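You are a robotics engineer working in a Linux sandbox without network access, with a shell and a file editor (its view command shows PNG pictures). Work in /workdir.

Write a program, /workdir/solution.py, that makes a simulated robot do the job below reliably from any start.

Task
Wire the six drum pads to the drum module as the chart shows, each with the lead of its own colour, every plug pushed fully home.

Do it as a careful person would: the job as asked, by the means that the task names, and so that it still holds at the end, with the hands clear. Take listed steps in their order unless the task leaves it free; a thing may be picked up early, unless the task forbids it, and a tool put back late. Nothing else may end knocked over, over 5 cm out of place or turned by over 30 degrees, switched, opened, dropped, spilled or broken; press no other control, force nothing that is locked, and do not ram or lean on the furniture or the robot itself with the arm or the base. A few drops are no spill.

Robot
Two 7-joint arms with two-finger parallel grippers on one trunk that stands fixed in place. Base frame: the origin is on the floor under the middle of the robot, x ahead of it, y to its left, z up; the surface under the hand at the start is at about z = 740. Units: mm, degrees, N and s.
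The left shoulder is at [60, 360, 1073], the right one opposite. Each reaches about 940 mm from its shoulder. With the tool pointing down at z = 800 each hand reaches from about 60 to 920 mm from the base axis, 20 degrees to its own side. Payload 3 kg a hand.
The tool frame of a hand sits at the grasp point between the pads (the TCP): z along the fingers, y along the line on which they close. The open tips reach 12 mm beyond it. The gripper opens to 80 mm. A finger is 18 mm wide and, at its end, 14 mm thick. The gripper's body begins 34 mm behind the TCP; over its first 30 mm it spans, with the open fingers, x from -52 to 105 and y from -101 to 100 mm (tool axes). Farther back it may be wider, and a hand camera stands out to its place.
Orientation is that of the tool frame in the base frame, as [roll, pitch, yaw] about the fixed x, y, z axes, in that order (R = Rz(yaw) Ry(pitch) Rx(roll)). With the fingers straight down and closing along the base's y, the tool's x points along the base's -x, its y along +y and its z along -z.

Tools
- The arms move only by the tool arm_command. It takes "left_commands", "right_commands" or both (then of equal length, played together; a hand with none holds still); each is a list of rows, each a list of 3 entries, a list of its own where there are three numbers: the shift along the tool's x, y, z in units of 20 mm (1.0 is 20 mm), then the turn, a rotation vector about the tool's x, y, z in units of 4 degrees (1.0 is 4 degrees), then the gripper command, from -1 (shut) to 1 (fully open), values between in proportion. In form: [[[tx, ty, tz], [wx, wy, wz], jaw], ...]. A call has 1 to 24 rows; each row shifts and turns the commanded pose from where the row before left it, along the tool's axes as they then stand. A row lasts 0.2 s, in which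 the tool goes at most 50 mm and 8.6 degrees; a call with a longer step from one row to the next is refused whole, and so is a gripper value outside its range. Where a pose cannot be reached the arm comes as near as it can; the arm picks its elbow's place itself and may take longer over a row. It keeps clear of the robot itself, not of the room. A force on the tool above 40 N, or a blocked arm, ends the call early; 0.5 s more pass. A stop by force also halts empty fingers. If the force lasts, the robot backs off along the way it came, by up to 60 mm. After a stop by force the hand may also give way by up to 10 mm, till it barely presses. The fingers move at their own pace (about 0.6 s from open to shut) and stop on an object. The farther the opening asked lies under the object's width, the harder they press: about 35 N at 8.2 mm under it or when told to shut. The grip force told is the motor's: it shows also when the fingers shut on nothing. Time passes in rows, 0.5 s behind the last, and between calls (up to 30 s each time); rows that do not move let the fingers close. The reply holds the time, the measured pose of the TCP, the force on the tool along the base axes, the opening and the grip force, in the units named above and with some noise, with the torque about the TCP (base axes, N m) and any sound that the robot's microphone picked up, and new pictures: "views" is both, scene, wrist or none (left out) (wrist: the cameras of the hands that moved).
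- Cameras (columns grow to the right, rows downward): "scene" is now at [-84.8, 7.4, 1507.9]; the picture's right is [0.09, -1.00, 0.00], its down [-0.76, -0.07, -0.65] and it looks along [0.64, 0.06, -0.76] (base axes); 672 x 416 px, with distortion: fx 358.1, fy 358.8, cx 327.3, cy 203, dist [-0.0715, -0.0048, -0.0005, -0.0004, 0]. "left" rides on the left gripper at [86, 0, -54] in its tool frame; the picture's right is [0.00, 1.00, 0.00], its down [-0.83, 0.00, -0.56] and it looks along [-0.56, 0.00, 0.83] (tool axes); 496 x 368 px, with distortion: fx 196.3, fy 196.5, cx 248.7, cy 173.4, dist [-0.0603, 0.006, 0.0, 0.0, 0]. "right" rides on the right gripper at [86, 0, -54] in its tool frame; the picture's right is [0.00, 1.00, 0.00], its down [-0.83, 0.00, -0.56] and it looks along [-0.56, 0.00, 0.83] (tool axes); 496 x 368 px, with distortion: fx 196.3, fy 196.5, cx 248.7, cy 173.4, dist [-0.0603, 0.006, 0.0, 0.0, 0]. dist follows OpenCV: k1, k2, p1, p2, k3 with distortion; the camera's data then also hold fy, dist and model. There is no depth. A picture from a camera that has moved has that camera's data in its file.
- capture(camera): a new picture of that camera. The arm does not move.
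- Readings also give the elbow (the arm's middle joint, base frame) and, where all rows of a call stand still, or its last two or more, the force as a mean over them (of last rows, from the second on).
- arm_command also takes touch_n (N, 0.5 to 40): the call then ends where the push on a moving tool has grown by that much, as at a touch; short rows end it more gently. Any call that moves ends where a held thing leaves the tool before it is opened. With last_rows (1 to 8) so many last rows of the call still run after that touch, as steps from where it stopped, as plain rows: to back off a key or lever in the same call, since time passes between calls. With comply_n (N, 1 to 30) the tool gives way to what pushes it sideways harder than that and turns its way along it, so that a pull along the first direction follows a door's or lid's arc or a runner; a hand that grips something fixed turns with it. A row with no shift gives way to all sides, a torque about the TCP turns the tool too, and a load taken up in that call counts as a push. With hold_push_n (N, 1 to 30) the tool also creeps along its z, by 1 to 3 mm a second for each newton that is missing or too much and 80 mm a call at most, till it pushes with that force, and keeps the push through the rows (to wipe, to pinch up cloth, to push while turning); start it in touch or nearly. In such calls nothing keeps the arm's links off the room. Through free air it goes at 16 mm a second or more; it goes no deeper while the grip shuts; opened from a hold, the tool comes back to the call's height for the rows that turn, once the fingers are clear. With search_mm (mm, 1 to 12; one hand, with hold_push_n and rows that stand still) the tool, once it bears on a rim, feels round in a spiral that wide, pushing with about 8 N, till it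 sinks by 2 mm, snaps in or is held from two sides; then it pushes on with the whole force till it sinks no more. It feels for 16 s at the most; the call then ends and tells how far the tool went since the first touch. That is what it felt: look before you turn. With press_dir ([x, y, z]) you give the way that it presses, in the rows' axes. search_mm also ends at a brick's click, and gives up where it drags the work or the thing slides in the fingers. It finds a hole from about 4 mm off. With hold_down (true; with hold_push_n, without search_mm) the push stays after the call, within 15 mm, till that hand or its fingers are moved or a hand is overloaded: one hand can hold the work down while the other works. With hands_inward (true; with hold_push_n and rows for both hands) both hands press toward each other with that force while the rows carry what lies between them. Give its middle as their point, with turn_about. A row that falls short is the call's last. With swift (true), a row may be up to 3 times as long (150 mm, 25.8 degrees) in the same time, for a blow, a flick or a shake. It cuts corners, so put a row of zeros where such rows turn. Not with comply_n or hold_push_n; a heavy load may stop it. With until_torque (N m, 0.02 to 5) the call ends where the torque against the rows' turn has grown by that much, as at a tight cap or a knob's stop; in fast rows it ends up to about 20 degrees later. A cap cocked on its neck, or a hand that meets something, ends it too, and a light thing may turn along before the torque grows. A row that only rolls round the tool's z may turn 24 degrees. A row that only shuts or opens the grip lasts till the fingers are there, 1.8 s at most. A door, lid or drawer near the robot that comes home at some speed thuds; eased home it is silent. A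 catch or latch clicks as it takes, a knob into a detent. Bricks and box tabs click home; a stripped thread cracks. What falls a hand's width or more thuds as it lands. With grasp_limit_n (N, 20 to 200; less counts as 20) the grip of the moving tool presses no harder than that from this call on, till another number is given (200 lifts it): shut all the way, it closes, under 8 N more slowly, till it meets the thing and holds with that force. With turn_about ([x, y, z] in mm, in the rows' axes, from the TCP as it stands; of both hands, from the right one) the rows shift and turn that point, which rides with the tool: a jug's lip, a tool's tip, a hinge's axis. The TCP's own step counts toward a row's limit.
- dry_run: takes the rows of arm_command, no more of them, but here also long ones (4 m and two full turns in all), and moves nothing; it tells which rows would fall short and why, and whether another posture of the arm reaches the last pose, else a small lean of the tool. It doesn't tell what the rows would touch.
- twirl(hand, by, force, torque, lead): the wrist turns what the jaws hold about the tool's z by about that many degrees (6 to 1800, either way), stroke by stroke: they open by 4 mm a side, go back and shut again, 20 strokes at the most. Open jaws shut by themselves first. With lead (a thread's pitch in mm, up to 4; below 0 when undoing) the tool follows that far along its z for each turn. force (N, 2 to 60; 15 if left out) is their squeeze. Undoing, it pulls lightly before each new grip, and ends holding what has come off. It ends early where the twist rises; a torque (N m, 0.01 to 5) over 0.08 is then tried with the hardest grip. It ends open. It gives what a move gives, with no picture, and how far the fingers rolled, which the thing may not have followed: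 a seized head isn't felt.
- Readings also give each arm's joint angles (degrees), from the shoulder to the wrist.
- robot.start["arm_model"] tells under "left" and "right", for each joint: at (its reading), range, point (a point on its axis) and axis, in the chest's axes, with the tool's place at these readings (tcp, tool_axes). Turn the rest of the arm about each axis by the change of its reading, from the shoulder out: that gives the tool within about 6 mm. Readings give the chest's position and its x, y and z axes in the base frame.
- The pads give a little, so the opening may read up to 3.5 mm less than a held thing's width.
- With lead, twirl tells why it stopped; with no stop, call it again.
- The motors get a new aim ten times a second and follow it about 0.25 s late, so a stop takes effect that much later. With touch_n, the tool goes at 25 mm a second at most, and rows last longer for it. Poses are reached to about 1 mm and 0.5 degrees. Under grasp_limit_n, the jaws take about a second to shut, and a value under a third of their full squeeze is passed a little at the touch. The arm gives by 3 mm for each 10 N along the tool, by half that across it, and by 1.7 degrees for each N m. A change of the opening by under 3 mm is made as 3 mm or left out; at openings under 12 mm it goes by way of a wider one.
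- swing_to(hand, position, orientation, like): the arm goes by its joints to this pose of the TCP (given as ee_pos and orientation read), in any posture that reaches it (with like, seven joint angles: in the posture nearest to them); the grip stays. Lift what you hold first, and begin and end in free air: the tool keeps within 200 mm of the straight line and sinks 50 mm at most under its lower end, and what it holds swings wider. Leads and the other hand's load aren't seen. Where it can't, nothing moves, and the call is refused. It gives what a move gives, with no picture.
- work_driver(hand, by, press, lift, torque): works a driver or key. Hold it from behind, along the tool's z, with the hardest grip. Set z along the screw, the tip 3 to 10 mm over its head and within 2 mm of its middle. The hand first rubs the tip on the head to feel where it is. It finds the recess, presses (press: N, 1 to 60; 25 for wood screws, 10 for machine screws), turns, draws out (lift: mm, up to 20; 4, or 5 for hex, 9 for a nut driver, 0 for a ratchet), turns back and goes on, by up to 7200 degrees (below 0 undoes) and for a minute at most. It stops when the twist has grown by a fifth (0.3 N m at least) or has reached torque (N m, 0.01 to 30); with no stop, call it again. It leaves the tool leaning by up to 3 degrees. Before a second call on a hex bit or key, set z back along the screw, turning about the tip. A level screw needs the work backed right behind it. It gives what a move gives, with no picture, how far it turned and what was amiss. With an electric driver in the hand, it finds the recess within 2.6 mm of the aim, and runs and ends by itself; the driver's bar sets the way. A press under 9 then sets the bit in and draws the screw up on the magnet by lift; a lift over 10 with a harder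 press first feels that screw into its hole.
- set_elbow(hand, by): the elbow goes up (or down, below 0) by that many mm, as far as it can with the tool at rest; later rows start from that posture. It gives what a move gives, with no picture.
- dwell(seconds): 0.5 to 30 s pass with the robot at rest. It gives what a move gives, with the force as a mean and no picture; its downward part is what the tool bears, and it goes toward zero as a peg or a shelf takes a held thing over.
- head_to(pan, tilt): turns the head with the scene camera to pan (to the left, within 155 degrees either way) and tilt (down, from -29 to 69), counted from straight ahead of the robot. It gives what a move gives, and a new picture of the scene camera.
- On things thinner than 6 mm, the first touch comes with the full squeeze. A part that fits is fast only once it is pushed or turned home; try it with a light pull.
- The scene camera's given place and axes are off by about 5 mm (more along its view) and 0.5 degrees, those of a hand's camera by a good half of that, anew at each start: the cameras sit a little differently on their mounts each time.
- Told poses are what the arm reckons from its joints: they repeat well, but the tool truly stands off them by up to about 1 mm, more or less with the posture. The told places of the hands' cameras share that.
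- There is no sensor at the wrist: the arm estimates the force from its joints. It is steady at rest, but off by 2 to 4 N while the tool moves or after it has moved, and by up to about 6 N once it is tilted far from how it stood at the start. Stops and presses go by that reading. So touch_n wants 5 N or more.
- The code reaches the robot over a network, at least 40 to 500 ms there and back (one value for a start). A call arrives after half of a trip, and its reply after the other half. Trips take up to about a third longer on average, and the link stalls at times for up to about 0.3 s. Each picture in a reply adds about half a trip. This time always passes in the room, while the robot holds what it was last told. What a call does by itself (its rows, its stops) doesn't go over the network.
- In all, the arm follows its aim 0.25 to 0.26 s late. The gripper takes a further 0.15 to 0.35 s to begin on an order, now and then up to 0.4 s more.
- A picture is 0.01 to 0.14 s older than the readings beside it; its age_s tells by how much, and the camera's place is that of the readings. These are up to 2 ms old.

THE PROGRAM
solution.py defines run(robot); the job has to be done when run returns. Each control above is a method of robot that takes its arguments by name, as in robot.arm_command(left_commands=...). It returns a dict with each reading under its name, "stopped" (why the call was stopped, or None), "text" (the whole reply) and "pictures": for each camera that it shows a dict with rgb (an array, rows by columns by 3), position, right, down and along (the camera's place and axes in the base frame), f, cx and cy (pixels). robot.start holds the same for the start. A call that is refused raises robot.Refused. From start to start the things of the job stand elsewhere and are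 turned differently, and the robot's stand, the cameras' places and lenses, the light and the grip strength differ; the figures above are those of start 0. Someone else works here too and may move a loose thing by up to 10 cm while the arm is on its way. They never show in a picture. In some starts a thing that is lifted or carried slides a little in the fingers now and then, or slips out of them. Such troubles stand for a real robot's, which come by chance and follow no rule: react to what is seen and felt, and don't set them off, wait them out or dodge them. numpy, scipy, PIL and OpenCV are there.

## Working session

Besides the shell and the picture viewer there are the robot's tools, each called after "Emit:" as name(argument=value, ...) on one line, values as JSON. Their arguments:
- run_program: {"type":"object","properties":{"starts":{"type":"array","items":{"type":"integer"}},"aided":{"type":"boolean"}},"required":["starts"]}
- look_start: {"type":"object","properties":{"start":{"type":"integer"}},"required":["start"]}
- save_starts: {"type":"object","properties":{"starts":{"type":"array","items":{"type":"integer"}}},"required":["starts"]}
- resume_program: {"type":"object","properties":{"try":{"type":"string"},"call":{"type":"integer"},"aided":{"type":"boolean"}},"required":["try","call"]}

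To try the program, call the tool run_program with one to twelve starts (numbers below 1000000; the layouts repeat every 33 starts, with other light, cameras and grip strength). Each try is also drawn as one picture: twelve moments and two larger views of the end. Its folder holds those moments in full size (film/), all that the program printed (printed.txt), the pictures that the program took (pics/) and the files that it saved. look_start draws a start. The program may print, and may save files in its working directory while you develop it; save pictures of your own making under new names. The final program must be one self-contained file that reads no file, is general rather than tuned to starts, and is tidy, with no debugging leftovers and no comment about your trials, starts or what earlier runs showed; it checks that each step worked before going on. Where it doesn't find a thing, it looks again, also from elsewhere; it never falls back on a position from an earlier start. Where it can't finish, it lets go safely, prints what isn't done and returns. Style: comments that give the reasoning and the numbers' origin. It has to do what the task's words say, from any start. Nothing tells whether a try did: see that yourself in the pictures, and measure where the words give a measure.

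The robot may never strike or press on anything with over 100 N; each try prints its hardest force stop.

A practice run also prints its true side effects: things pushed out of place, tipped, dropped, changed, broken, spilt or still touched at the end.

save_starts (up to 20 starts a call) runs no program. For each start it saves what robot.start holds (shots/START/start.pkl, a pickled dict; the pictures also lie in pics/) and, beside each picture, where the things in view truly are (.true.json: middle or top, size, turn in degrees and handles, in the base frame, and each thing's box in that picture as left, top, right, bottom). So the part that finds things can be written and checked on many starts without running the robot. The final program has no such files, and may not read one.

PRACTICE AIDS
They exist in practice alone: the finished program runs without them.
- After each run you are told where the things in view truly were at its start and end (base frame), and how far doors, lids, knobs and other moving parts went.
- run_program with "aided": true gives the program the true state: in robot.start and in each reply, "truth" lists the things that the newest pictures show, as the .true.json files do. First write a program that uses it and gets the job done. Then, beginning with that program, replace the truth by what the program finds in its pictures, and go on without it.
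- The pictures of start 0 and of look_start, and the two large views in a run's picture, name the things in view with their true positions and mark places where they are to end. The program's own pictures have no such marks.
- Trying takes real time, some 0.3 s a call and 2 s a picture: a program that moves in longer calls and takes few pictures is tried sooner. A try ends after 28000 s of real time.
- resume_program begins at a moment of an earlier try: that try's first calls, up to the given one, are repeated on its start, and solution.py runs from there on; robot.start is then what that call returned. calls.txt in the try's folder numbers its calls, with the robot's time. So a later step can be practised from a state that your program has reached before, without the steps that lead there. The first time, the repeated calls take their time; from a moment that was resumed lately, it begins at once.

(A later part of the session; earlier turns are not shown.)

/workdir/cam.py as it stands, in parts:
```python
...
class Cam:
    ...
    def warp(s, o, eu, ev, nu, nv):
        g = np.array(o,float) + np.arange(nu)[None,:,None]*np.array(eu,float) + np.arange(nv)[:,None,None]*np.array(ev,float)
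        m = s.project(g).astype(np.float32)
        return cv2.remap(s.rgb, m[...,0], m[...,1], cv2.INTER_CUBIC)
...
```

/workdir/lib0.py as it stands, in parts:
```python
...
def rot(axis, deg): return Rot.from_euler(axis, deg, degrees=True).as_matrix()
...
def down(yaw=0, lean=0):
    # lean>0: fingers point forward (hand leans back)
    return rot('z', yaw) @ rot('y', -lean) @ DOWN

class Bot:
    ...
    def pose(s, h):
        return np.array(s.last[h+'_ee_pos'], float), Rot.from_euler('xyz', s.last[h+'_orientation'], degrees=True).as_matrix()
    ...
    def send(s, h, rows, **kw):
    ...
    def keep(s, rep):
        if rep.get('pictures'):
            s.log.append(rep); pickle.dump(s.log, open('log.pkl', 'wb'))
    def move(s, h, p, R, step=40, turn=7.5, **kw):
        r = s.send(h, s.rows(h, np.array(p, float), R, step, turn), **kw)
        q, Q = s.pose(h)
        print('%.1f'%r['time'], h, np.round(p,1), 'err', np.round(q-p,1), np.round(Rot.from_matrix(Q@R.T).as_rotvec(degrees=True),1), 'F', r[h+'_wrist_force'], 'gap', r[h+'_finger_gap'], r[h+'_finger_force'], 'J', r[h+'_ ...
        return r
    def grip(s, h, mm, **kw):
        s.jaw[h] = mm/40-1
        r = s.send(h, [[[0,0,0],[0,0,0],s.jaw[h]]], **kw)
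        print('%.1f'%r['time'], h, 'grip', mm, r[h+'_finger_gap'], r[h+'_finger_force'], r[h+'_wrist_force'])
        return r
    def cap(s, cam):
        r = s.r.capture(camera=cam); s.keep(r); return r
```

View /workdir/v/a.png

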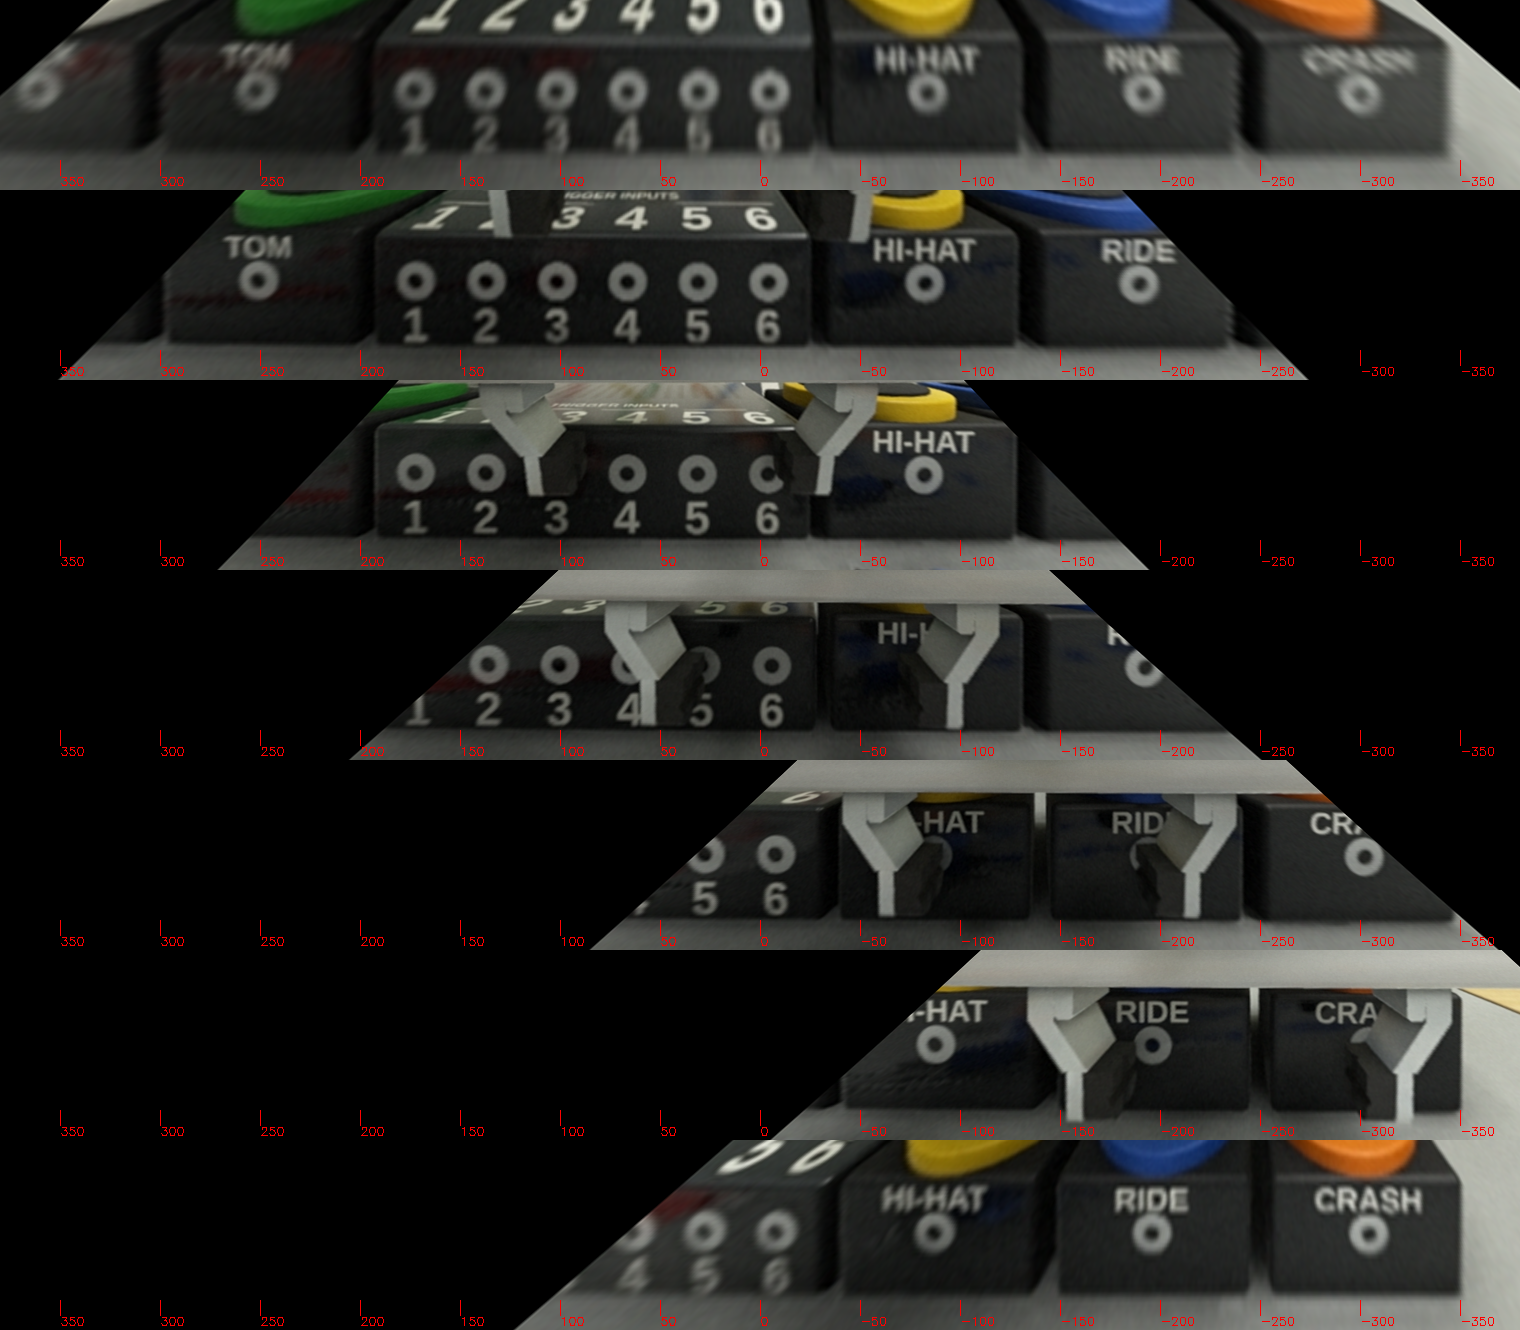

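```bash
cd /workdir; cat > rack0.py <<'EOF'
from cam import *
import json
from scipy.optimize import minimize
HUES={'red':0,'green':66,'yellow':24,'blue':110,'orange':12}
PADS={'red':390,'white':280,'green':170,'yellow':-170,'blue':-280,'orange':-390}
def rack(c):
    im=c.warp([950,700,806],[0,-2,0],[-2,0,0],700,300)
    hsv=cv2.cvtColor(im,cv2.COLOR_RGB2HSV).astype(float)
    yy,xx=np.mgrid[-30:31,-30:31]*2.; r=np.hypot(xx,yy)
    k=((r>36)&(r<45)).astype(np.float32); k/=k.sum(); k2=((r<30)|((r>52)&(r<58))).astype(np.float32); k-=k2/k2.sum()
    resp={}
    for n,h in HUES.items():
        dh=np.abs((hsv[...,0]-h+90)%180-90)
        m=((dh<(6 if n in('red','yellow','orange') else 15))&(hsv[...,1]>110)&(hsv[...,2]>40)).astype(np.float32)
        resp[n]=cv2.filter2D(m,-1,k)
    best=(-9,)
    for a in np.arange(-25,25,0.5):
        s=0
        for n in HUES:
            dx,dy=-np.sin(np.radians(a))*PADS[n],np.cos(np.radians(a))*PADS[n]
            s=s+cv2.warpAffine(resp[n],np.float32([[1,0,dy/2],[0,1,dx/2]]),(700,300))
        i=np.unravel_index(s.argmax(),s.shape)
        if s[i]>best[0]: best=(s[i],950-2*i[0],700-2*i[1],a)
    s,x,y,a=best
    return s,x-50*np.cos(np.radians(a)),y-50*np.sin(np.radians(a)),a
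if __name__=='__main__':
  out=[];R={}
  for s in range(33):
    d=pickle.load(open(f'shots/{s}/start.pkl','rb')); c=Cam(d['pictures']['scene'])
    sc,x,y,a=rack(c); R[s]=(x,y,a)
    n=np.array([np.cos(np.radians(a)),np.sin(np.radians(a)),0]); u=np.array([-n[1],n[0],0]); o=np.array([x,y,747])
    T=json.load(open(f'shots/{s}/pics/000_scene.true.json'))['things']
    txt=''
    for t in T:
        if t['name'] in('red plug','blue plug'):
            p=np.array(t['centre'])-o; txt+=' %s(%4.0f,%4.0f,z%d)'%(t['name'][0],p@n,p@u,t['centre'][2])
    print(s,'%.2f %.0f %.0f %.1f'%(sc,x,y,a),txt)
    im=c.warp(o+60*n+560*u,-u*2.2,-n*2.2,510,215)[:,:,::-1].copy(); cv2.line(im,(0,27),(510,27),(0,0,255)); cv2.line(im,(0,73),(510,73),(255,0,255));cv2.putText(im,str(s),(5,20),0,0.7,(0,0,255),2)
    out.append(im)
  pickle.dump(R,open('racks.pkl','wb'))
  cv2.imwrite('v/a.png', np.vstack([np.hstack(out[i:i+3]) for i in range(0,18,3)]))
  cv2.imwrite('v/b.png', np.vstack([np.hstack(out[i:i+3]) for i in range(18,33,3)]))
EOF
python3 rack0.py
```

```text
0 3.57 628 96 0.0  r( -91,  18,z747) r( -49,  17,z747) b( -83,-154,z747) b( -42,-163,z747)
1 3.84 680 94 0.0  r( -95, 120,z747) r( -53, 120,z747) b( -84,-105,z747) b( -41,-100,z747)
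2 2.38 598 -26 0.0  r(-116,  78,z747) r( -75,  75,z747) b(-102, -42,z747) b( -61, -52,z747)
3 3.93 676 -20 -0.5  r( -96,  49,z747) r( -54,  50,z747) b(-101,-109,z747) b( -59,-114,z747)
4 4.04 616 42 -0.5  r( -71,  86,z747) r( -29,  87,z747) b( -79, -97,z747) b( -40,-114,z747)
5 3.21 672 136 0.5  r( -68,  40,z747) r( -26,  41,z747) b( -65,-175,z747) b( -32,-172,z747)
6 3.15 686 90 0.5  r( -88, 127,z747) r( -47, 118,z747) b(-108,-152,z747) b( -66,-150,z747)
7 4.07 556 -13 -1.0  r( -79,  66,z747) r( -37,  66,z747) b( -67, -41,z747) b( -25, -32,z747)
8 3.31 632 -13 1.0  r( -87, 117,z747) r( -46, 108,z747) b( -85, -49,z747) b( -43, -48,z747)
9 3.48 722 39 -1.0  r( -74, 118,z747) r( -31, 118,z747) b( -76, -82,z747) b( -34, -83,z747)
10 3.27 726 24 -0.5  r( -86,  33,z747) r( -44,  35,z747) b( -67,-138,z747) b( -29,-153,z747)
11 3.62 626 40 0.5  r( -74,  74,z747) r( -33,  68,z747) b( -91,-119,z747) b( -49,-112,z747)
12 2.87 686 92 0.0  r( -92,  41,z747) r( -51,  45,z747) b( -86, -90,z747) b( -37, -95,z747)
13 3.58 574 -18 0.0  r( -83, 103,z747) r( -42,  97,z747) b( -86, -70,z747) b( -44, -65,z747)
14 3.34 720 33 1.0  r( -81,  58,z747) r( -40,  67,z747) b( -82,-108,z747) b( -40,-106,z747)
15 3.46 688 84 0.0  r( -99, 160,z747) r( -57, 155,z747) b(-114, -86,z747) b( -69, -83,z747)
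16 3.69 728 40 0.5  r( -86,  56,z747) r( -44,  56,z747) b( -97,-121,z747) b( -55,-120,z747)
17 3.65 718 -20 0.0  r( -69,  62,z747) r( -27,  59,z747) b( -83,-113,z747) b( -41,-106,z747)
18 3.41 736 -14 0.0  r( -98,  43,z747) r( -57,  38,z747) b(-102, -69,z747) b( -62, -54,z747)
19 3.52 640 -10 0.5  r( -91,  72,z747) r( -50,  67,z747) b( -94,-154,z747) b( -52,-152,z747)
20 3.84 528 42 -0.5  r( -85,  52,z747) r( -43,  55,z747) b( -83,-122,z747) b( -35,-134,z747)
21 3.72 676 -6 0.0  r( -91,  30,z747) r( -50,  21,z747) b( -93, -92,z747) b( -50, -94,z747)
22 3.20 640 -12 0.0  r( -91, 165,z747) r( -49, 165,z747) b(-109, -95,z747) b( -67, -91,z747)
23 4.00 668 -12 0.0  r( -85,  33,z747) r( -43,  34,z747) b( -79, -86,z747) b( -39, -73,z747)
24 2.73 736 -14 -0.5  r(-100,  77,z747) r( -60,  93,z747) b(-110,-134,z747) b( -68,-136,z747)
25 3.68 672 -0 0.5  r( -83, 112,z747) r( -43, 108,z747) b( -96,-135,z747) b( -54,-141,z747)
26 3.67 722 -55 -1.0  r( -92,  42,z747) r( -52,  29,z747) b( -87,-147,z747) b( -46,-144,z747)
27 2.09 716 83 -1.0  r( -86,  88,z747) r( -45,  85,z747) b( -66,-138,z747) b( -23,-136,z747)
28 3.86 678 -68 0.0  r(-107,  72,z747) r( -65,  74,z747) b( -91, -60,z747) b( -52, -61,z747)
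29 2.89 736 -16 0.5  r( -86,  60,z747) r( -45,  70,z747) b( -95,-121,z747) b( -53,-116,z747)
30 2.69 730 -16 0.0  r( -99, 101,z747) r( -58,  99,z747) b( -90,-128,z747) b( -36,-107,z747)
31 3.90 678 -64 -0.5  r( -98, 135,z747) r( -58, 155,z747) b(-106,   8,z747) b( -63,   8,z747)
32 2.72 630 -17 1.5  r( -87, 161,z747) r( -45, 155,z747) b( -91,-136,z747) b( -50,-146,z747)
```

View /workdir/v/a.png

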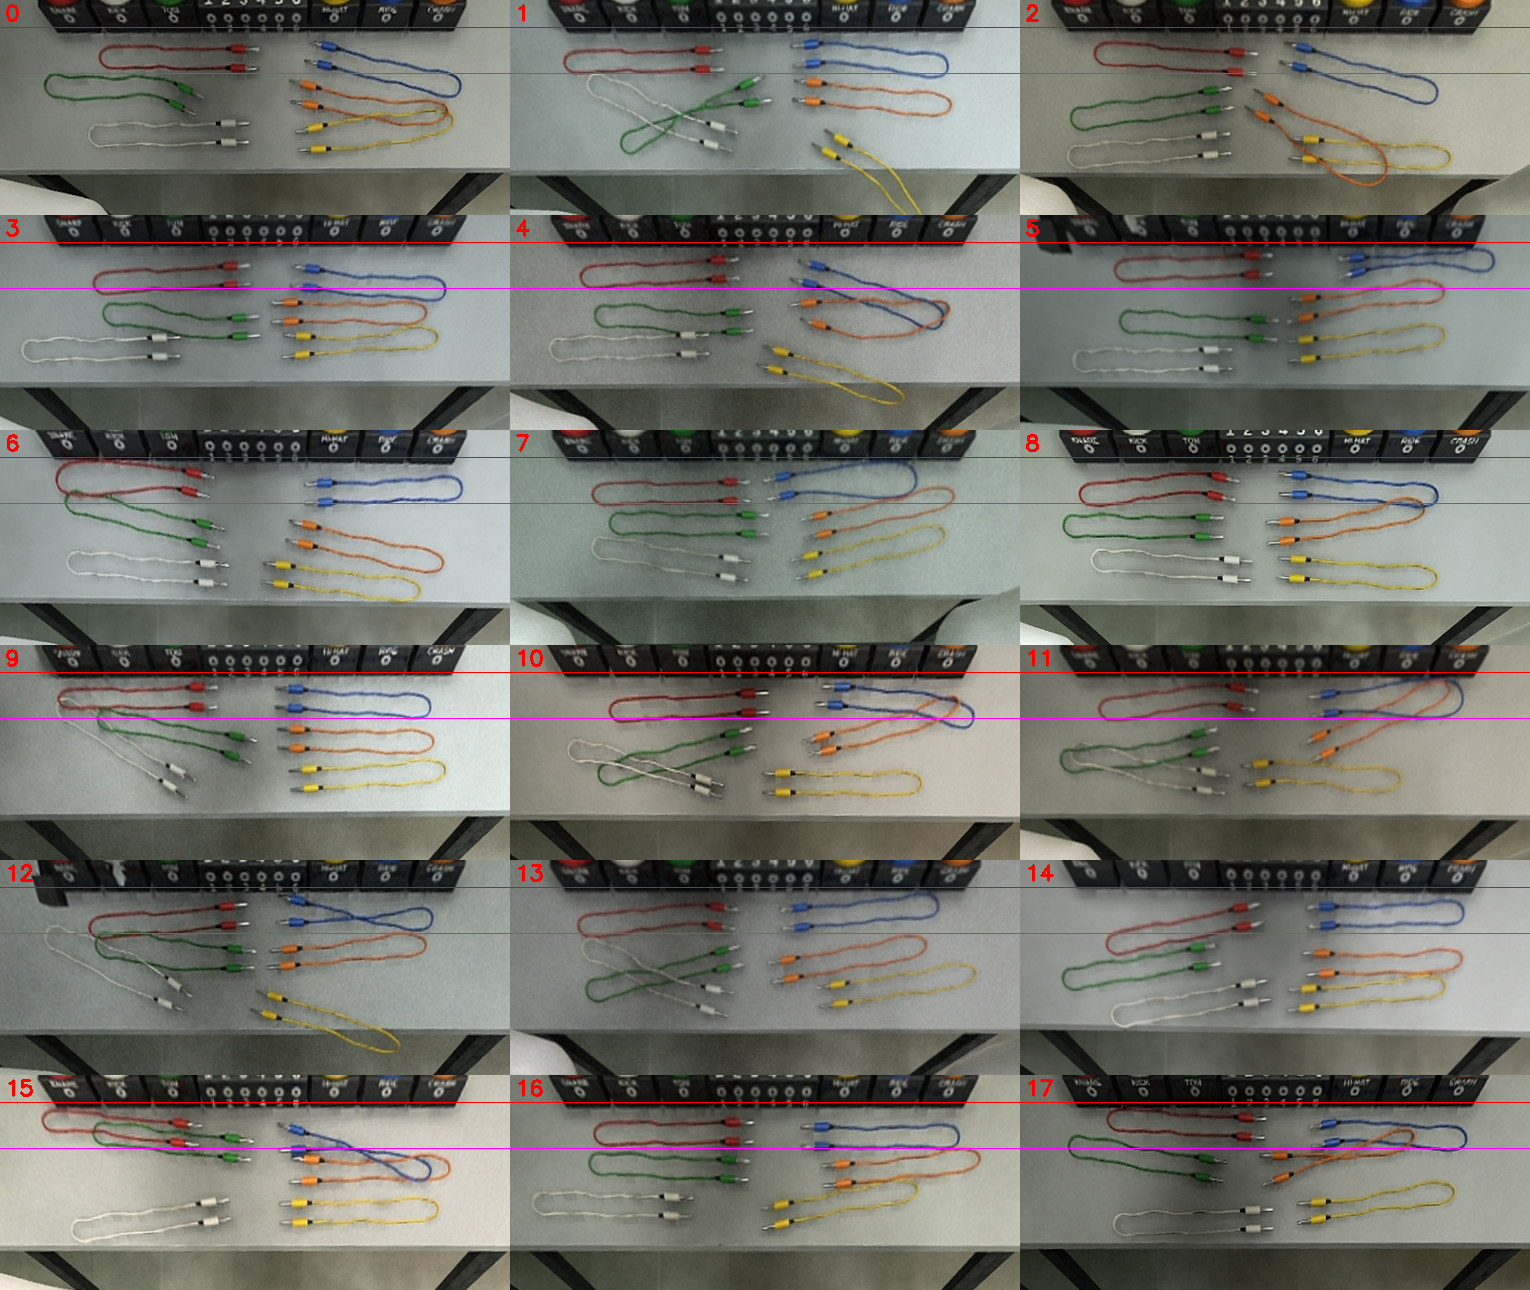

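View /workdir/v/b.png

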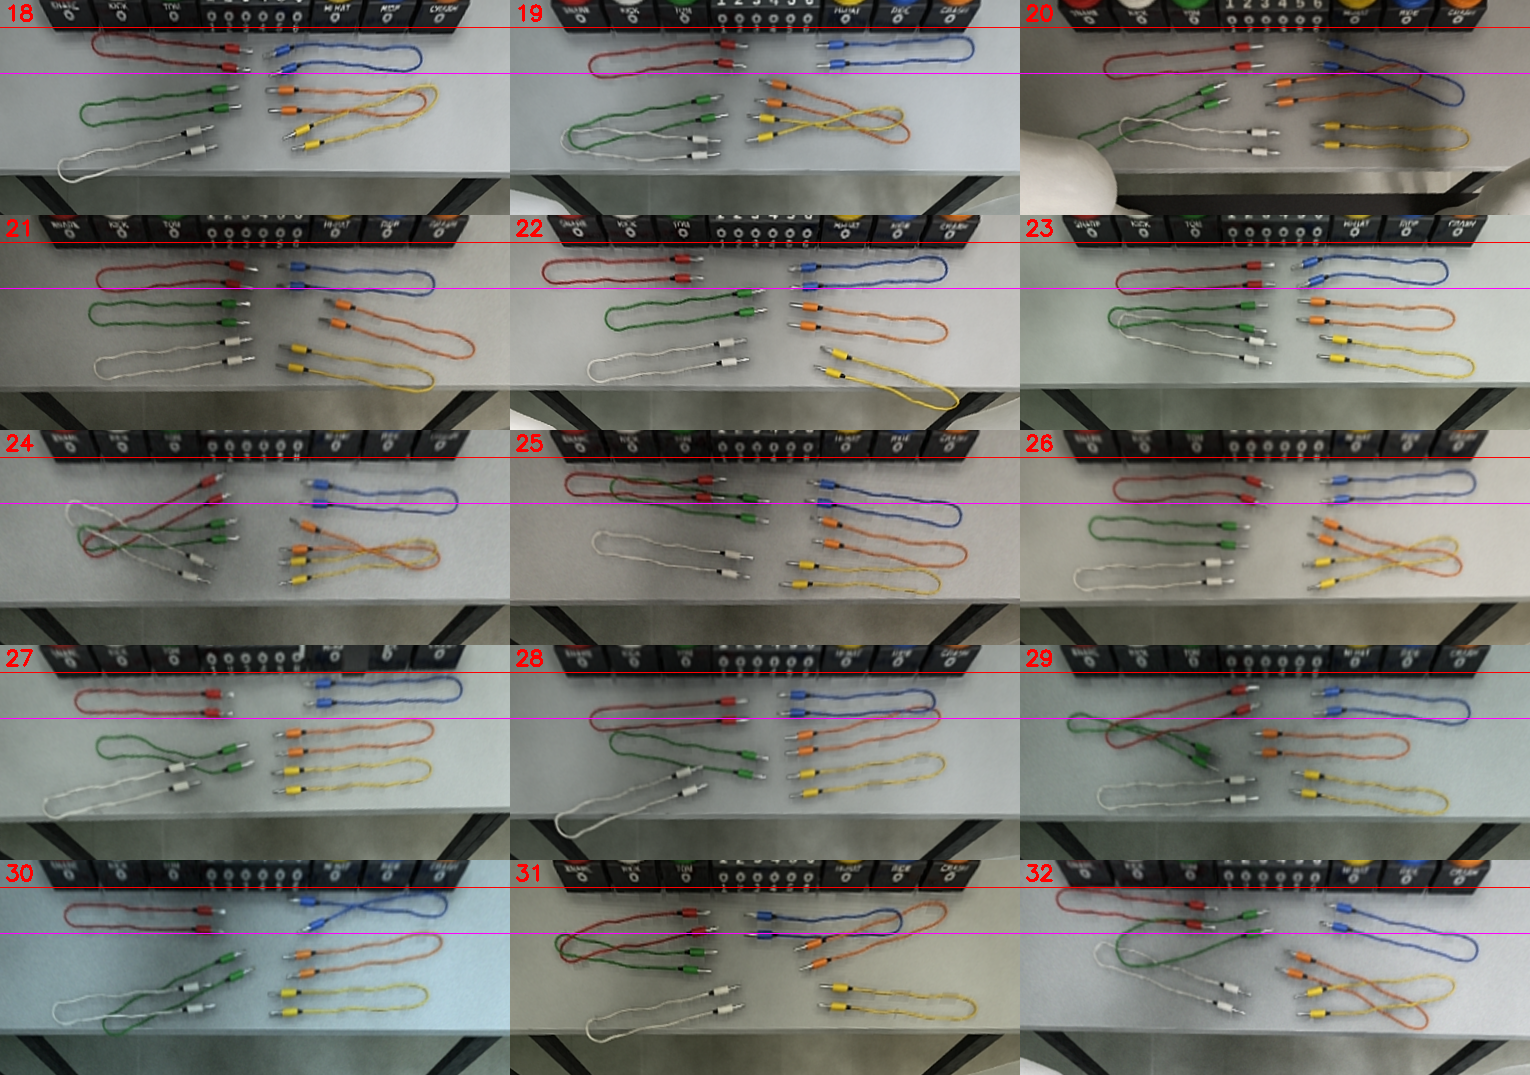

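```bash
cd /workdir; cat > ex2.py <<'EOF'
def probe(b,h,p,R,depth,name,step=1.0):
    b.move(h,np.array(p)+[0,0,40],R); b.move(h,p,R)
    r=b.move(h,np.array(p)-[0,0,depth],R,step=step,touch_n=5)
    z0=r[h+'_ee_pos']
    r=b.send(h,[[[0,0,0],[0,0,0],b.jaw[h]]]*3)
    print('PROBE',name,z0,r[h+'_ee_pos'],r[h+'_wrist_force'],r[h+'_torque'])
    b.move(h,np.array(p)+[0,0,40],R)
def run(robot):
    b = Bot(robot)
    b.move('left', [450, 480, 1050], down())
    b.grip('right',14)
    b.move('right', [470, 60, 850], down())
    probe(b,'right',[470,60,760],down(),15,'table flat')
    print(b.last['text'])
    probe(b,'right',[470,60,762],down(0,12),15,'table lean12')
    probe(b,'right',[470,60,762],down(0,-15),15,'table lean-15')
    probe(b,'right',[470,60,764],rot('y',-10)@down(90),15,'table roll10')
    probe(b,'right',[470,60,766],rot('y',-18)@down(90),15,'table roll18')
    probe(b,'right',[560,50,772],down(90),22,'module d58')
    probe(b,'right',[560,-86,785],down(90),22,'pad d58')
    probe(b,'right',[535,-86,785],down(90),22,'pad d83')
    b.move('right', [560, -86, 860], down())
    probe(b,'right',[603,-86,785],down(0),22,'pad yaw0 d15')
    probe(b,'right',[603,50,772],down(0),22,'module yaw0 d15')
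    probe(b,'right',[590,50,772],down(0),22,'module yaw0 d28')
    probe(b,'right',[575,50,772],down(0),22,'module yaw0 d43')
    b.grip('right',0)
    b.move('right', [590, 48, 780], down(),views='wrist')
    r=b.move('right', [614, 48, 780], down(),step=1,touch_n=5,views='wrist')
    b.move('right', [590, 48, 780], down())
    b.move('left', [470, 200, 800], down(-90),views='wrist')
    b.move('right', [520, -20, 800], down(90),views='wrist')
    b.cap('left')
    b.grip('right',14)
    b.move('right', [520, 60, 780], down(0),views='wrist')
    b.cap('left')
EOF
cat lib0.py ex2.py > solution.py
```

```text
(no output)
```

Emit:
run_program(starts=[0])

```text
start 0: the program ran to its end; ended at 115 s after 74 calls; force stops 1, the hardest at 40 N; side effects: none; picture: runs/006_start0/film.png
truly, at the start (base frame, mm): red lead middle [564.0, 294.0, 743.0]; red plug middle [537.0, 114.0, 747.0], turned 158.0 degrees; red plug middle [579.0, 113.0, 747.0], turned 171.0 degrees; white lead middle [395.0, 317.0, 743.0]; white plug middle [374.0, 136.0, 747.0], turned 7.0 degrees; white plug middle [416.0, 136.0, 747.0], turned 175.0 degrees; green lead middle [500.0, 415.0, 743.0]; green plug middle [451.0, 250.0, 747.0], turned -24.0 degrees; green plug middle [489.0, 232.0, 747.0], turned 151.0 degrees; yellow lead middle [406.0, -218.0, 744.0]; yellow plug middle [358.0, -43.0, 747.0], turned 174.0 degrees; yellow plug middle [404.0, -36.0, 747.0], turned 14.0 degrees; blue lead middle [525.0, -238.0, 743.0]; blue plug middle [545.0, -58.0, 747.0], turned -6.0 degrees; blue plug middle [586.0, -67.0, 747.0], turned 164.0 degrees; orange lead middle [450.0, -203.0, 743.0]
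truly, at the end (base frame, mm): red lead middle [564.0, 294.0, 743.0]; red plug middle [537.0, 114.0, 747.0], turned 158.0 degrees; red plug middle [579.0, 113.0, 747.0], turned 171.0 degrees; white lead middle [395.0, 317.0, 743.0]; white plug middle [374.0, 136.0, 747.0], turned 7.0 degrees; white plug middle [416.0, 136.0, 747.0], turned 175.0 degrees; green lead middle [500.0, 415.0, 743.0]; green plug middle [451.0, 250.0, 747.0], turned -24.0 degrees; green plug middle [489.0, 232.0, 747.0], turned 151.0 degrees; yellow lead middle [406.0, -218.0, 744.0]; yellow plug middle [358.0, -43.0, 747.0], turned 174.0 degrees; yellow plug middle [404.0, -36.0, 747.0], turned 14.0 degrees; blue lead middle [525.0, -238.0, 743.0]; blue plug middle [545.0, -58.0, 747.0], turned -6.0 degrees; blue plug middle [586.0, -67.0, 747.0], turned 164.0 degrees; orange lead middle [450.0, -203.0, 743.0]
 7.5, 96.5, -9.0, 38.2, 43.4]
STOP stopped in row 20 (right hand): the force on the tool changed by as much as was asked; the commanded pose now lies on the row's line, as far along as the tool got
85.2 right [590  50 750] err [0.4 0.4 5.4] [ 0.1 -0.1 -0.2] F [-1.7, 0.8, 0.3] gap 13.9 0.1 J [31.0, 48.1, 7.2, 96.0, -9.2, 36.2, 43.4]
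PROBE module yaw0 d28 [590.4, 50.4, 755.4] [590.5, 50.4, 755.5] [-1.6, 0.9, 0.3] [0.04, -0.34, -0.31]
87.3 right [590  50 812] err [-1.2 -0.9 -0.6] [ 0.1 -0.1 -0.2] F [0.7, -0.7, -2.0] gap 13.9 0.1 J [30.4, 41.2, 8.1, 98.8, -8.2, 40.4, 42.9]
88.1 right [575  50 812] err [0.7 0.1 0. ] [ 0.1 -0.2  0.3] F [0.4, -0.2, -2.5] gap 13.9 0.0 J [30.8, 39.7, 8.3, 101.5, -8.4, 39.2, 43.4]
89.0 right [575  50 772] err [-0.2  0.3  1.1] [-0.1  0.2  0. ] F [0.3, -0.6, -0.2] gap 13.9 0.0 J [31.5, 44.4, 7.5, 99.9, -8.8, 36.4, 44.0]
STOP stopped in row 19 (right hand): the force on the tool changed by as much as was asked; the commanded pose now lies on the row's line, as far along as the tool got
93.5 right [575  50 750] err [ 0.2 -0.2  5.8] [-0.1  0.1  0. ] F [0.3, 2.0, 1.8] gap 13.9 0.1 J [31.7, 46.5, 7.2, 99.2, -9.0, 35.1, 44.1]
PROBE module yaw0 d43 [575.2, 49.8, 755.8] [575.2, 49.8, 755.8] [0.4, 2.2, 2.0] [-0.1, -0.2, -0.19]
95.6 right [575  50 812] err [-0.2  0.7 -0.3] [ 0.1 -0.1 -0.1] F [-0.5, 0.6, -1.4] gap 13.9 0.1 J [31.1, 39.7, 8.0, 101.6, -8.1, 39.2, 43.7]
96.8 right grip 0 0.0 26.7 [-0.7, 0.2, -1.4]
97.5 right [590  48 780] err [0.1 0.1 0.7] [ 0.1 -0.  -0. ] F [-0.2, -1.8, 0.3] gap 0.0 27.4 J [30.7, 44.8, 7.4, 97.6, -8.4, 38.0, 42.6]
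STOP stopped in row 23 (right hand): the force on the tool changed by as much as was asked; the commanded pose now lies on the row's line, as far along as the tool got
102.7 right [614  48 780] err [-3.5 -0.5  0. ] [ 0.1 -0.1 -0.1] F [-0.8, -1.2, -0.2] gap 0.0 26.8 J [30.1, 47.2, 7.2, 93.2, -8.2, 40.0, 41.4]
103.5 right [590  48 780] err [-0.2  0.1 -0.4] [-0.4 -0.2  0.4] F [0.7, -0.4, 0.1] gap 0.0 26.8 J [31.2, 44.9, 7.0, 97.5, -8.8, 38.2, 42.7]
106.9 left [470 200 800] err [0.1 0.1 0.2] [-0.1 -0.1 -0.1] F [-1.8, -1.2, 0.9] gap 80.0 0.1 J [17.0, 16.2, 3.5, 147.9, -3.5, 15.8, -66.3]
109.9 right [520 -20 800] err [0.4 0.1 0.7] [ 0.2 -0.1  0.2] F [0.9, 0.7, -0.7] gap 0.0 27.4 J [10.0, 33.2, 25.1, 120.7, -26.5, 31.2, -35.7]
111.3 right grip 14 13.9 0.0 [0.8, 0.9, -0.7]
114.4 right [520  60 780] err [-0.9  0.5 -0.7] [-0.1  0.3 -0.3] F [0.4, 0.6, -2.2] gap 13.9 0.1 J [35.4, 38.9, 7.1, 109.2, -8.0, 32.6, 48.0]
```

```bash
cd /workdir; d=$(ls -d runs/*_start0 | tail -1); echo $d; grep -E "PROBE|STOP" $d/printed.txt; tail -12 $d/printed.txt; grep -A22 "PROBE table flat" $d/printed.txt | head -5
```

```text
runs/006_start0
STOP stopped in row 12 (right hand): the force on the tool changed by as much as was asked; the commanded pose now lies on the row's line, as far along as the tool got
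PROBE table flat [470.1, 60.8, 752.7] [470.1, 60.8, 752.6] [0.3, 0.0, -1.1] [0.05, -0.21, -0.21]
STOP stopped in row 10 (right hand): the force on the tool changed by as much as was asked; the commanded pose now lies on the row's line, as far along as the tool got
PROBE table lean12 [469.2, 60.3, 754.2] [469.2, 60.4, 754.2] [1.6, 0.1, 2.6] [0.13, -0.05, -0.14]
STOP stopped in row 10 (right hand): the force on the tool changed by as much as was asked; the commanded pose now lies on the row's line, as far along as the tool got
PROBE table lean-15 [470.2, 59.8, 754.7] [470.2, 59.8, 754.7] [1.4, -0.6, 0.4] [0.1, -0.05, -0.22]
STOP stopped in row 10 (right hand): the force on the tool changed by as much as was asked; the commanded pose now lies on the row's line, as far along as the tool got
PROBE table roll10 [469.5, 59.2, 756.2] [469.6, 59.2, 756.2] [0.1, 0.9, 1.5] [-0.04, 0.1, -0.13]
STOP stopped in row 9 (right hand): the force on the tool changed by as much as was asked; the commanded pose now lies on the row's line, as far along as the tool got
PROBE table roll18 [470.1, 59.5, 758.7] [470.2, 59.4, 758.7] [0.0, 2.0, 0.4] [-0.23, -0.23, -0.18]
STOP stopped in row 8 (right hand): the force on the tool passed its limit at 40 N (the readings are from after the stop); the commanded pose is now the measured one
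PROBE module d58 [560.7, 49.2, 765.7] [560.6, 49.1, 765.8] [0.0, 1.5, 0.4] [-0.12, -0.28, -0.2]
STOP stopped in row 6 (right hand): the force on the tool changed by as much as was asked; the commanded pose now lies on the row's line, as far along as the tool got
PROBE pad d58 [560.7, -85.9, 781.6] [559.7, -85.9, 781.6] [0.3, 0.9, -0.2] [0.1, -0.17, -0.21]
STOP stopped in row 9 (right hand): the force on the tool changed by as much as was asked; the commanded pose now lies on the row's line, as far along as the tool got
PROBE pad d83 [534.7, -86.0, 778.7] [534.7, -86.0, 778.7] [-0.1, 1.2, 4.0] [0.01, -0.18, -0.23]
STOP stopped in row 16 (right hand): the force on the tool changed by as much as was asked; the commanded pose now lies on the row's line, as far along as the tool got
PROBE pad yaw0 d15 [603.0, -86.6, 770.9] [603.1, -86.7, 770.9] [-0.6, 0.6, 1.2] [0.2, -0.18, -0.16]
STOP stopped in row 15 (right hand): the force on the tool changed by as much as was asked; the commanded pose now lies on the row's line, as far along as the tool got
PROBE module yaw0 d15 [602.7, 50.6, 760.1] [602.7, 50.6, 760.1] [-1.8, 1.0, -1.1] [-0.04, -0.31, -0.33]
STOP stopped in row 20 (right hand): the force on the tool changed by as much as was asked; the commanded pose now lies on the row's line, as far along as the tool got
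PROBE module yaw0 d28 [590.4, 50.4, 755.4] [590.5, 50.4, 755.5] [-1.6, 0.9, 0.3] [0.04, -0.34, -0.31]
STOP stopped in row 19 (right hand): the force on the tool changed by as much as was asked; the commanded pose now lies on the row's line, as far along as the tool got
PROBE module yaw0 d43 [575.2, 49.8, 755.8] [575.2, 49.8, 755.8] [0.4, 2.2, 2.0] [-0.1, -0.2, -0.19]
STOP stopped in row 23 (right hand): the force on the tool changed by as much as was asked; the commanded pose now lies on the row's line, as far along as the tool got
93.5 right [575  50 750] err [ 0.2 -0.2  5.8] [-0.1  0.1  0. ] F [0.3, 2.0, 1.8] gap 13.9 0.1 J [31.7, 46.5, 7.2, 99.2, -9.0, 35.1, 44.1]
PROBE module yaw0 d43 [575.2, 49.8, 755.8] [575.2, 49.8, 755.8] [0.4, 2.2, 2.0] [-0.1, -0.2, -0.19]
95.6 right [575  50 812] err [-0.2  0.7 -0.3] [ 0.1 -0.1 -0.1] F [-0.5, 0.6, -1.4] gap 13.9 0.1 J [31.1, 39.7, 8.0, 101.6, -8.1, 39.2, 43.7]
96.8 right grip 0 0.0 26.7 [-0.7, 0.2, -1.4]
97.5 right [590  48 780] err [0.1 0.1 0.7] [ 0.1 -0.  -0. ] F [-0.2, -1.8, 0.3] gap 0.0 27.4 J [30.7, 44.8, 7.4, 97.6, -8.4, 38.0, 42.6]
STOP stopped in row 23 (right hand): the force on the tool changed by as much as was asked; the commanded pose now lies on the row's line, as far along as the tool got
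102.7 right [614  48 780] err [-3.5 -0.5  0. ] [ 0.1 -0.1 -0.1] F [-0.8, -1.2, -0.2] gap 0.0 26.8 J [30.1, 47.2, 7.2, 93.2, -8.2, 40.0, 41.4]
103.5 right [590  48 780] err [-0.2  0.1 -0.4] [-0.4 -0.2  0.4] F [0.7, -0.4, 0.1] gap 0.0 26.8 J [31.2, 44.9, 7.0, 97.5, -8.8, 38.2, 42.7]
106.9 left [470 200 800] err [0.1 0.1 0.2] [-0.1 -0.1 -0.1] F [-1.8, -1.2, 0.9] gap 80.0 0.1 J [17.0, 16.2, 3.5, 147.9, -3.5, 15.8, -66.3]
109.9 right [520 -20 800] err [0.4 0.1 0.7] [ 0.2 -0.1  0.2] F [0.9, 0.7, -0.7] gap 0.0 27.4 J [10.0, 33.2, 25.1, 120.7, -26.5, 31.2, -35.7]
111.3 right grip 14 13.9 0.0 [0.8, 0.9, -0.7]
114.4 right [520  60 780] err [-0.9  0.5 -0.7] [-0.1  0.3 -0.3] F [0.4, 0.6, -2.2] gap 13.9 0.1 J [35.4, 38.9, 7.1, 109.2, -8.0, 32.6, 48.0]
PROBE table flat [470.1, 60.8, 752.7] [470.1, 60.8, 752.6] [0.3, 0.0, -1.1] [0.05, -0.21, -0.21]
11.9 right [470  60 800] err [-0.1 -1.1 -0.4] [ 0. -0. -0.] F [0.9, 1.9, -2.3] gap 13.9 0.1 J [37.2, 31.9, 8.0, 118.5, -8.4, 30.1, 51.3]
time: 11.9
left_ee_pos: [450.1, 480.3, 1049.8]
left_orientation: [180.0, -0.1, -180.0]
```

```bash
cd /workdir; python3 -c "
import pickle, cv2, numpy as np
L=pickle.load(open('runs/006_start0/log.pkl','rb'))
ims=[p['rgb'][::-1,::-1,::-1] for r in L for k,p in r['pictures'].items()]
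print(len(ims))
ims=[cv2.resize(ims[i],None,fx=1.55,fy=1.55,interpolation=cv2.INTER_CUBIC) for i in [0,4,5,6]]
cv2.imwrite('v/a.png', np.vstack([np.hstack(ims[i:i+2]) for i in range(0,4,2)]))
"
```

```text
7
```

View /workdir/v/a.png

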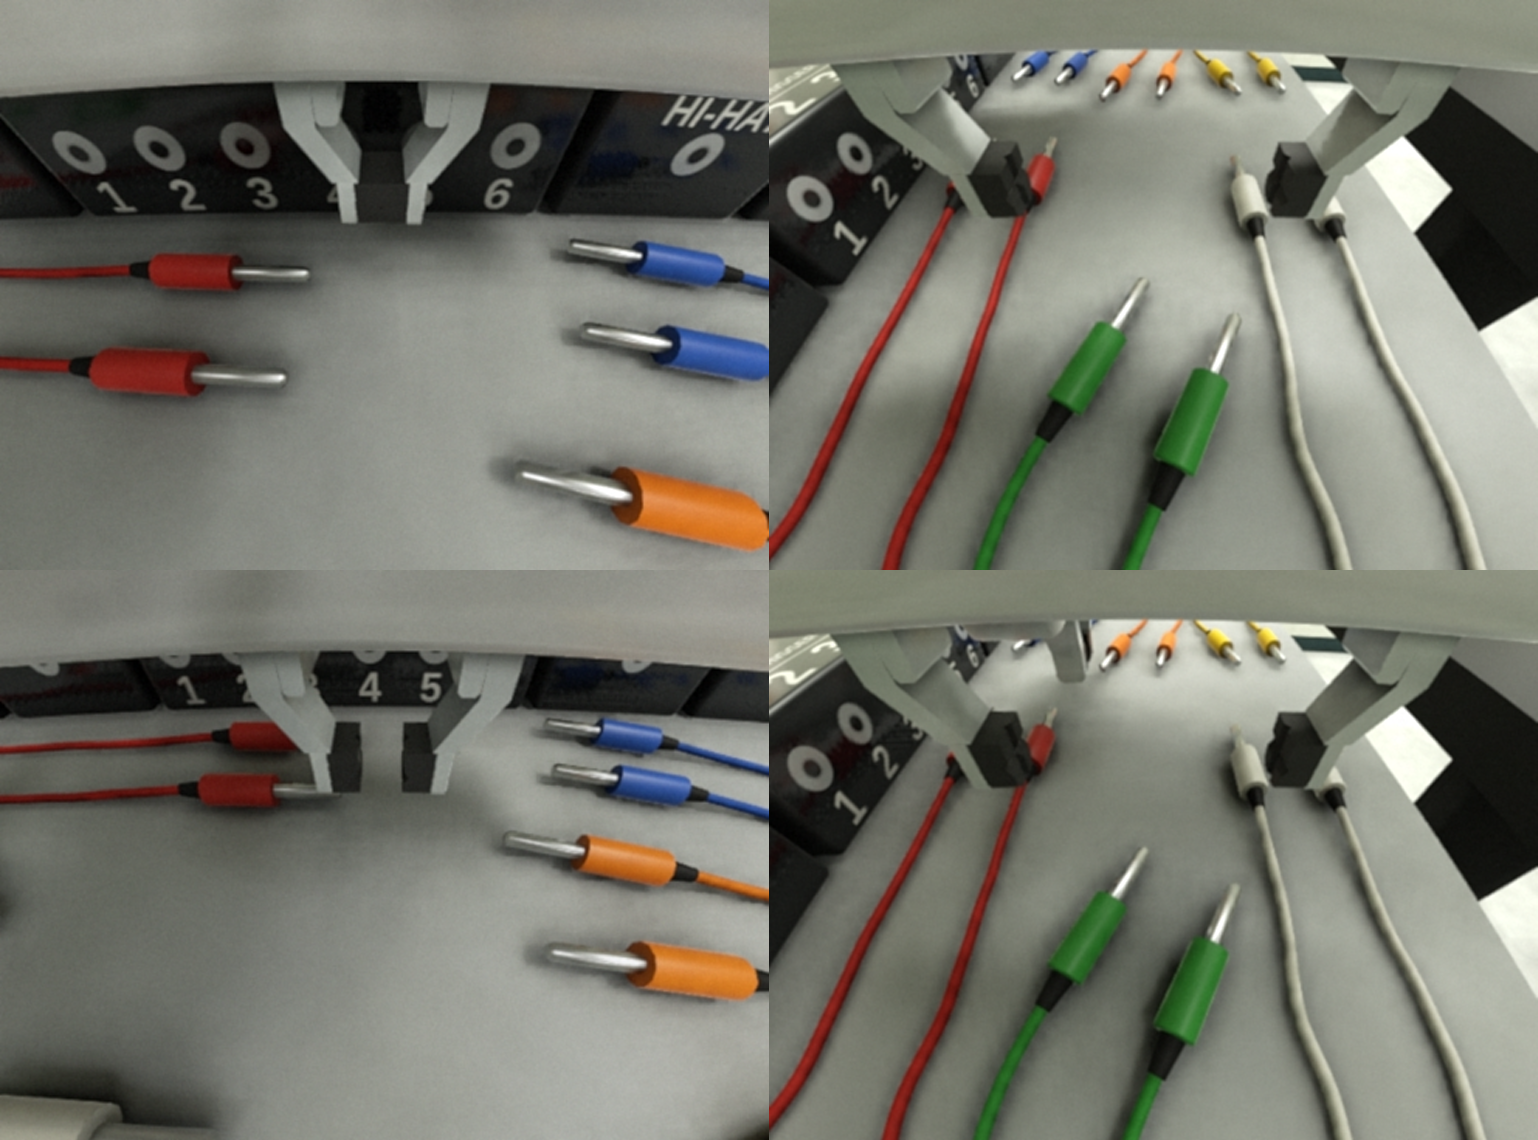

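```bash
cd /workdir; cat > ex3.py <<'EOF'
def still(b,h,n=3,**kw):
    r=b.send(h,[[[0,0,0],[0,0,0],b.jaw[h]]]*n,**kw); print('still',r['time'],r[h+'_ee_pos'],r[h+'_wrist_force'],r[h+'_finger_gap'],r[h+'_finger_force']); return r
def truth(r,col):
    for t in r.get('truth',[]):
        if col in t['name']: print('   ',{k:v for k,v in t.items() if k not in('box','size')})
def run(robot):
    b = Bot(robot); h='right'
    b.move('left', [450, 480, 1050], down())
    b.grip(h,46)
    R=down(-13.2,10); c=np.array([583.9,-75.8,0]); 
    c=c-2.2*np.array([np.cos(np.radians(-13.2)),np.sin(np.radians(-13.2)),0])
    b.move(h,c+[0,0,830],R)
    b.move(h,c+[0,0,770],R,views='wrist')
    b.move(h,c+[0,0,758],R,step=.7,touch_n=5,views='wrist')
    b.move(h,b.pose(h)[0]+[0,0,.3],R)
    b.grip(h,24,views='wrist')
    b.move(h,c+[0,0,790],R,step=8,views='wrist')
    r=b.move(h,[500,60,800],down(-13.2,10),step=20,views='both'); truth(r,'blue')
    r=b.move(h,[480,40,766],down(-13.2,10),step=10,views='wrist'); truth(r,'blue')
    b.grip(h,46)
    r=b.move(h,[480,40,850],down(-13.2,10),step=20,views='both'); truth(r,'blue')
    # normal grasp: yellow near plug
    b.grip(h,28)
    c=np.array([358.5,-52-3,0]); R=down(93,8)
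    b.move(h,c+[0,0,850],R); b.move(h,c+[0,0,775],R,views='wrist'); b.move(h,c+[0,0,754.5],R,step=5,views='wrist')
    b.grip(h,0,views='wrist')
    r=b.move(h,c+[0,0,830],R,step=20,views='both'); truth(r,'yellow')
    R=down(0,8)
    r=b.move(h,[540,-86,830],R,step=25,views='both'); truth(r,'yellow')
    r=b.move(h,[560,-86,780],R,step=25,views='both'); truth(r,'yellow')
EOF
cat lib0.py ex3.py > solution.py
```

```text
(no output)
```

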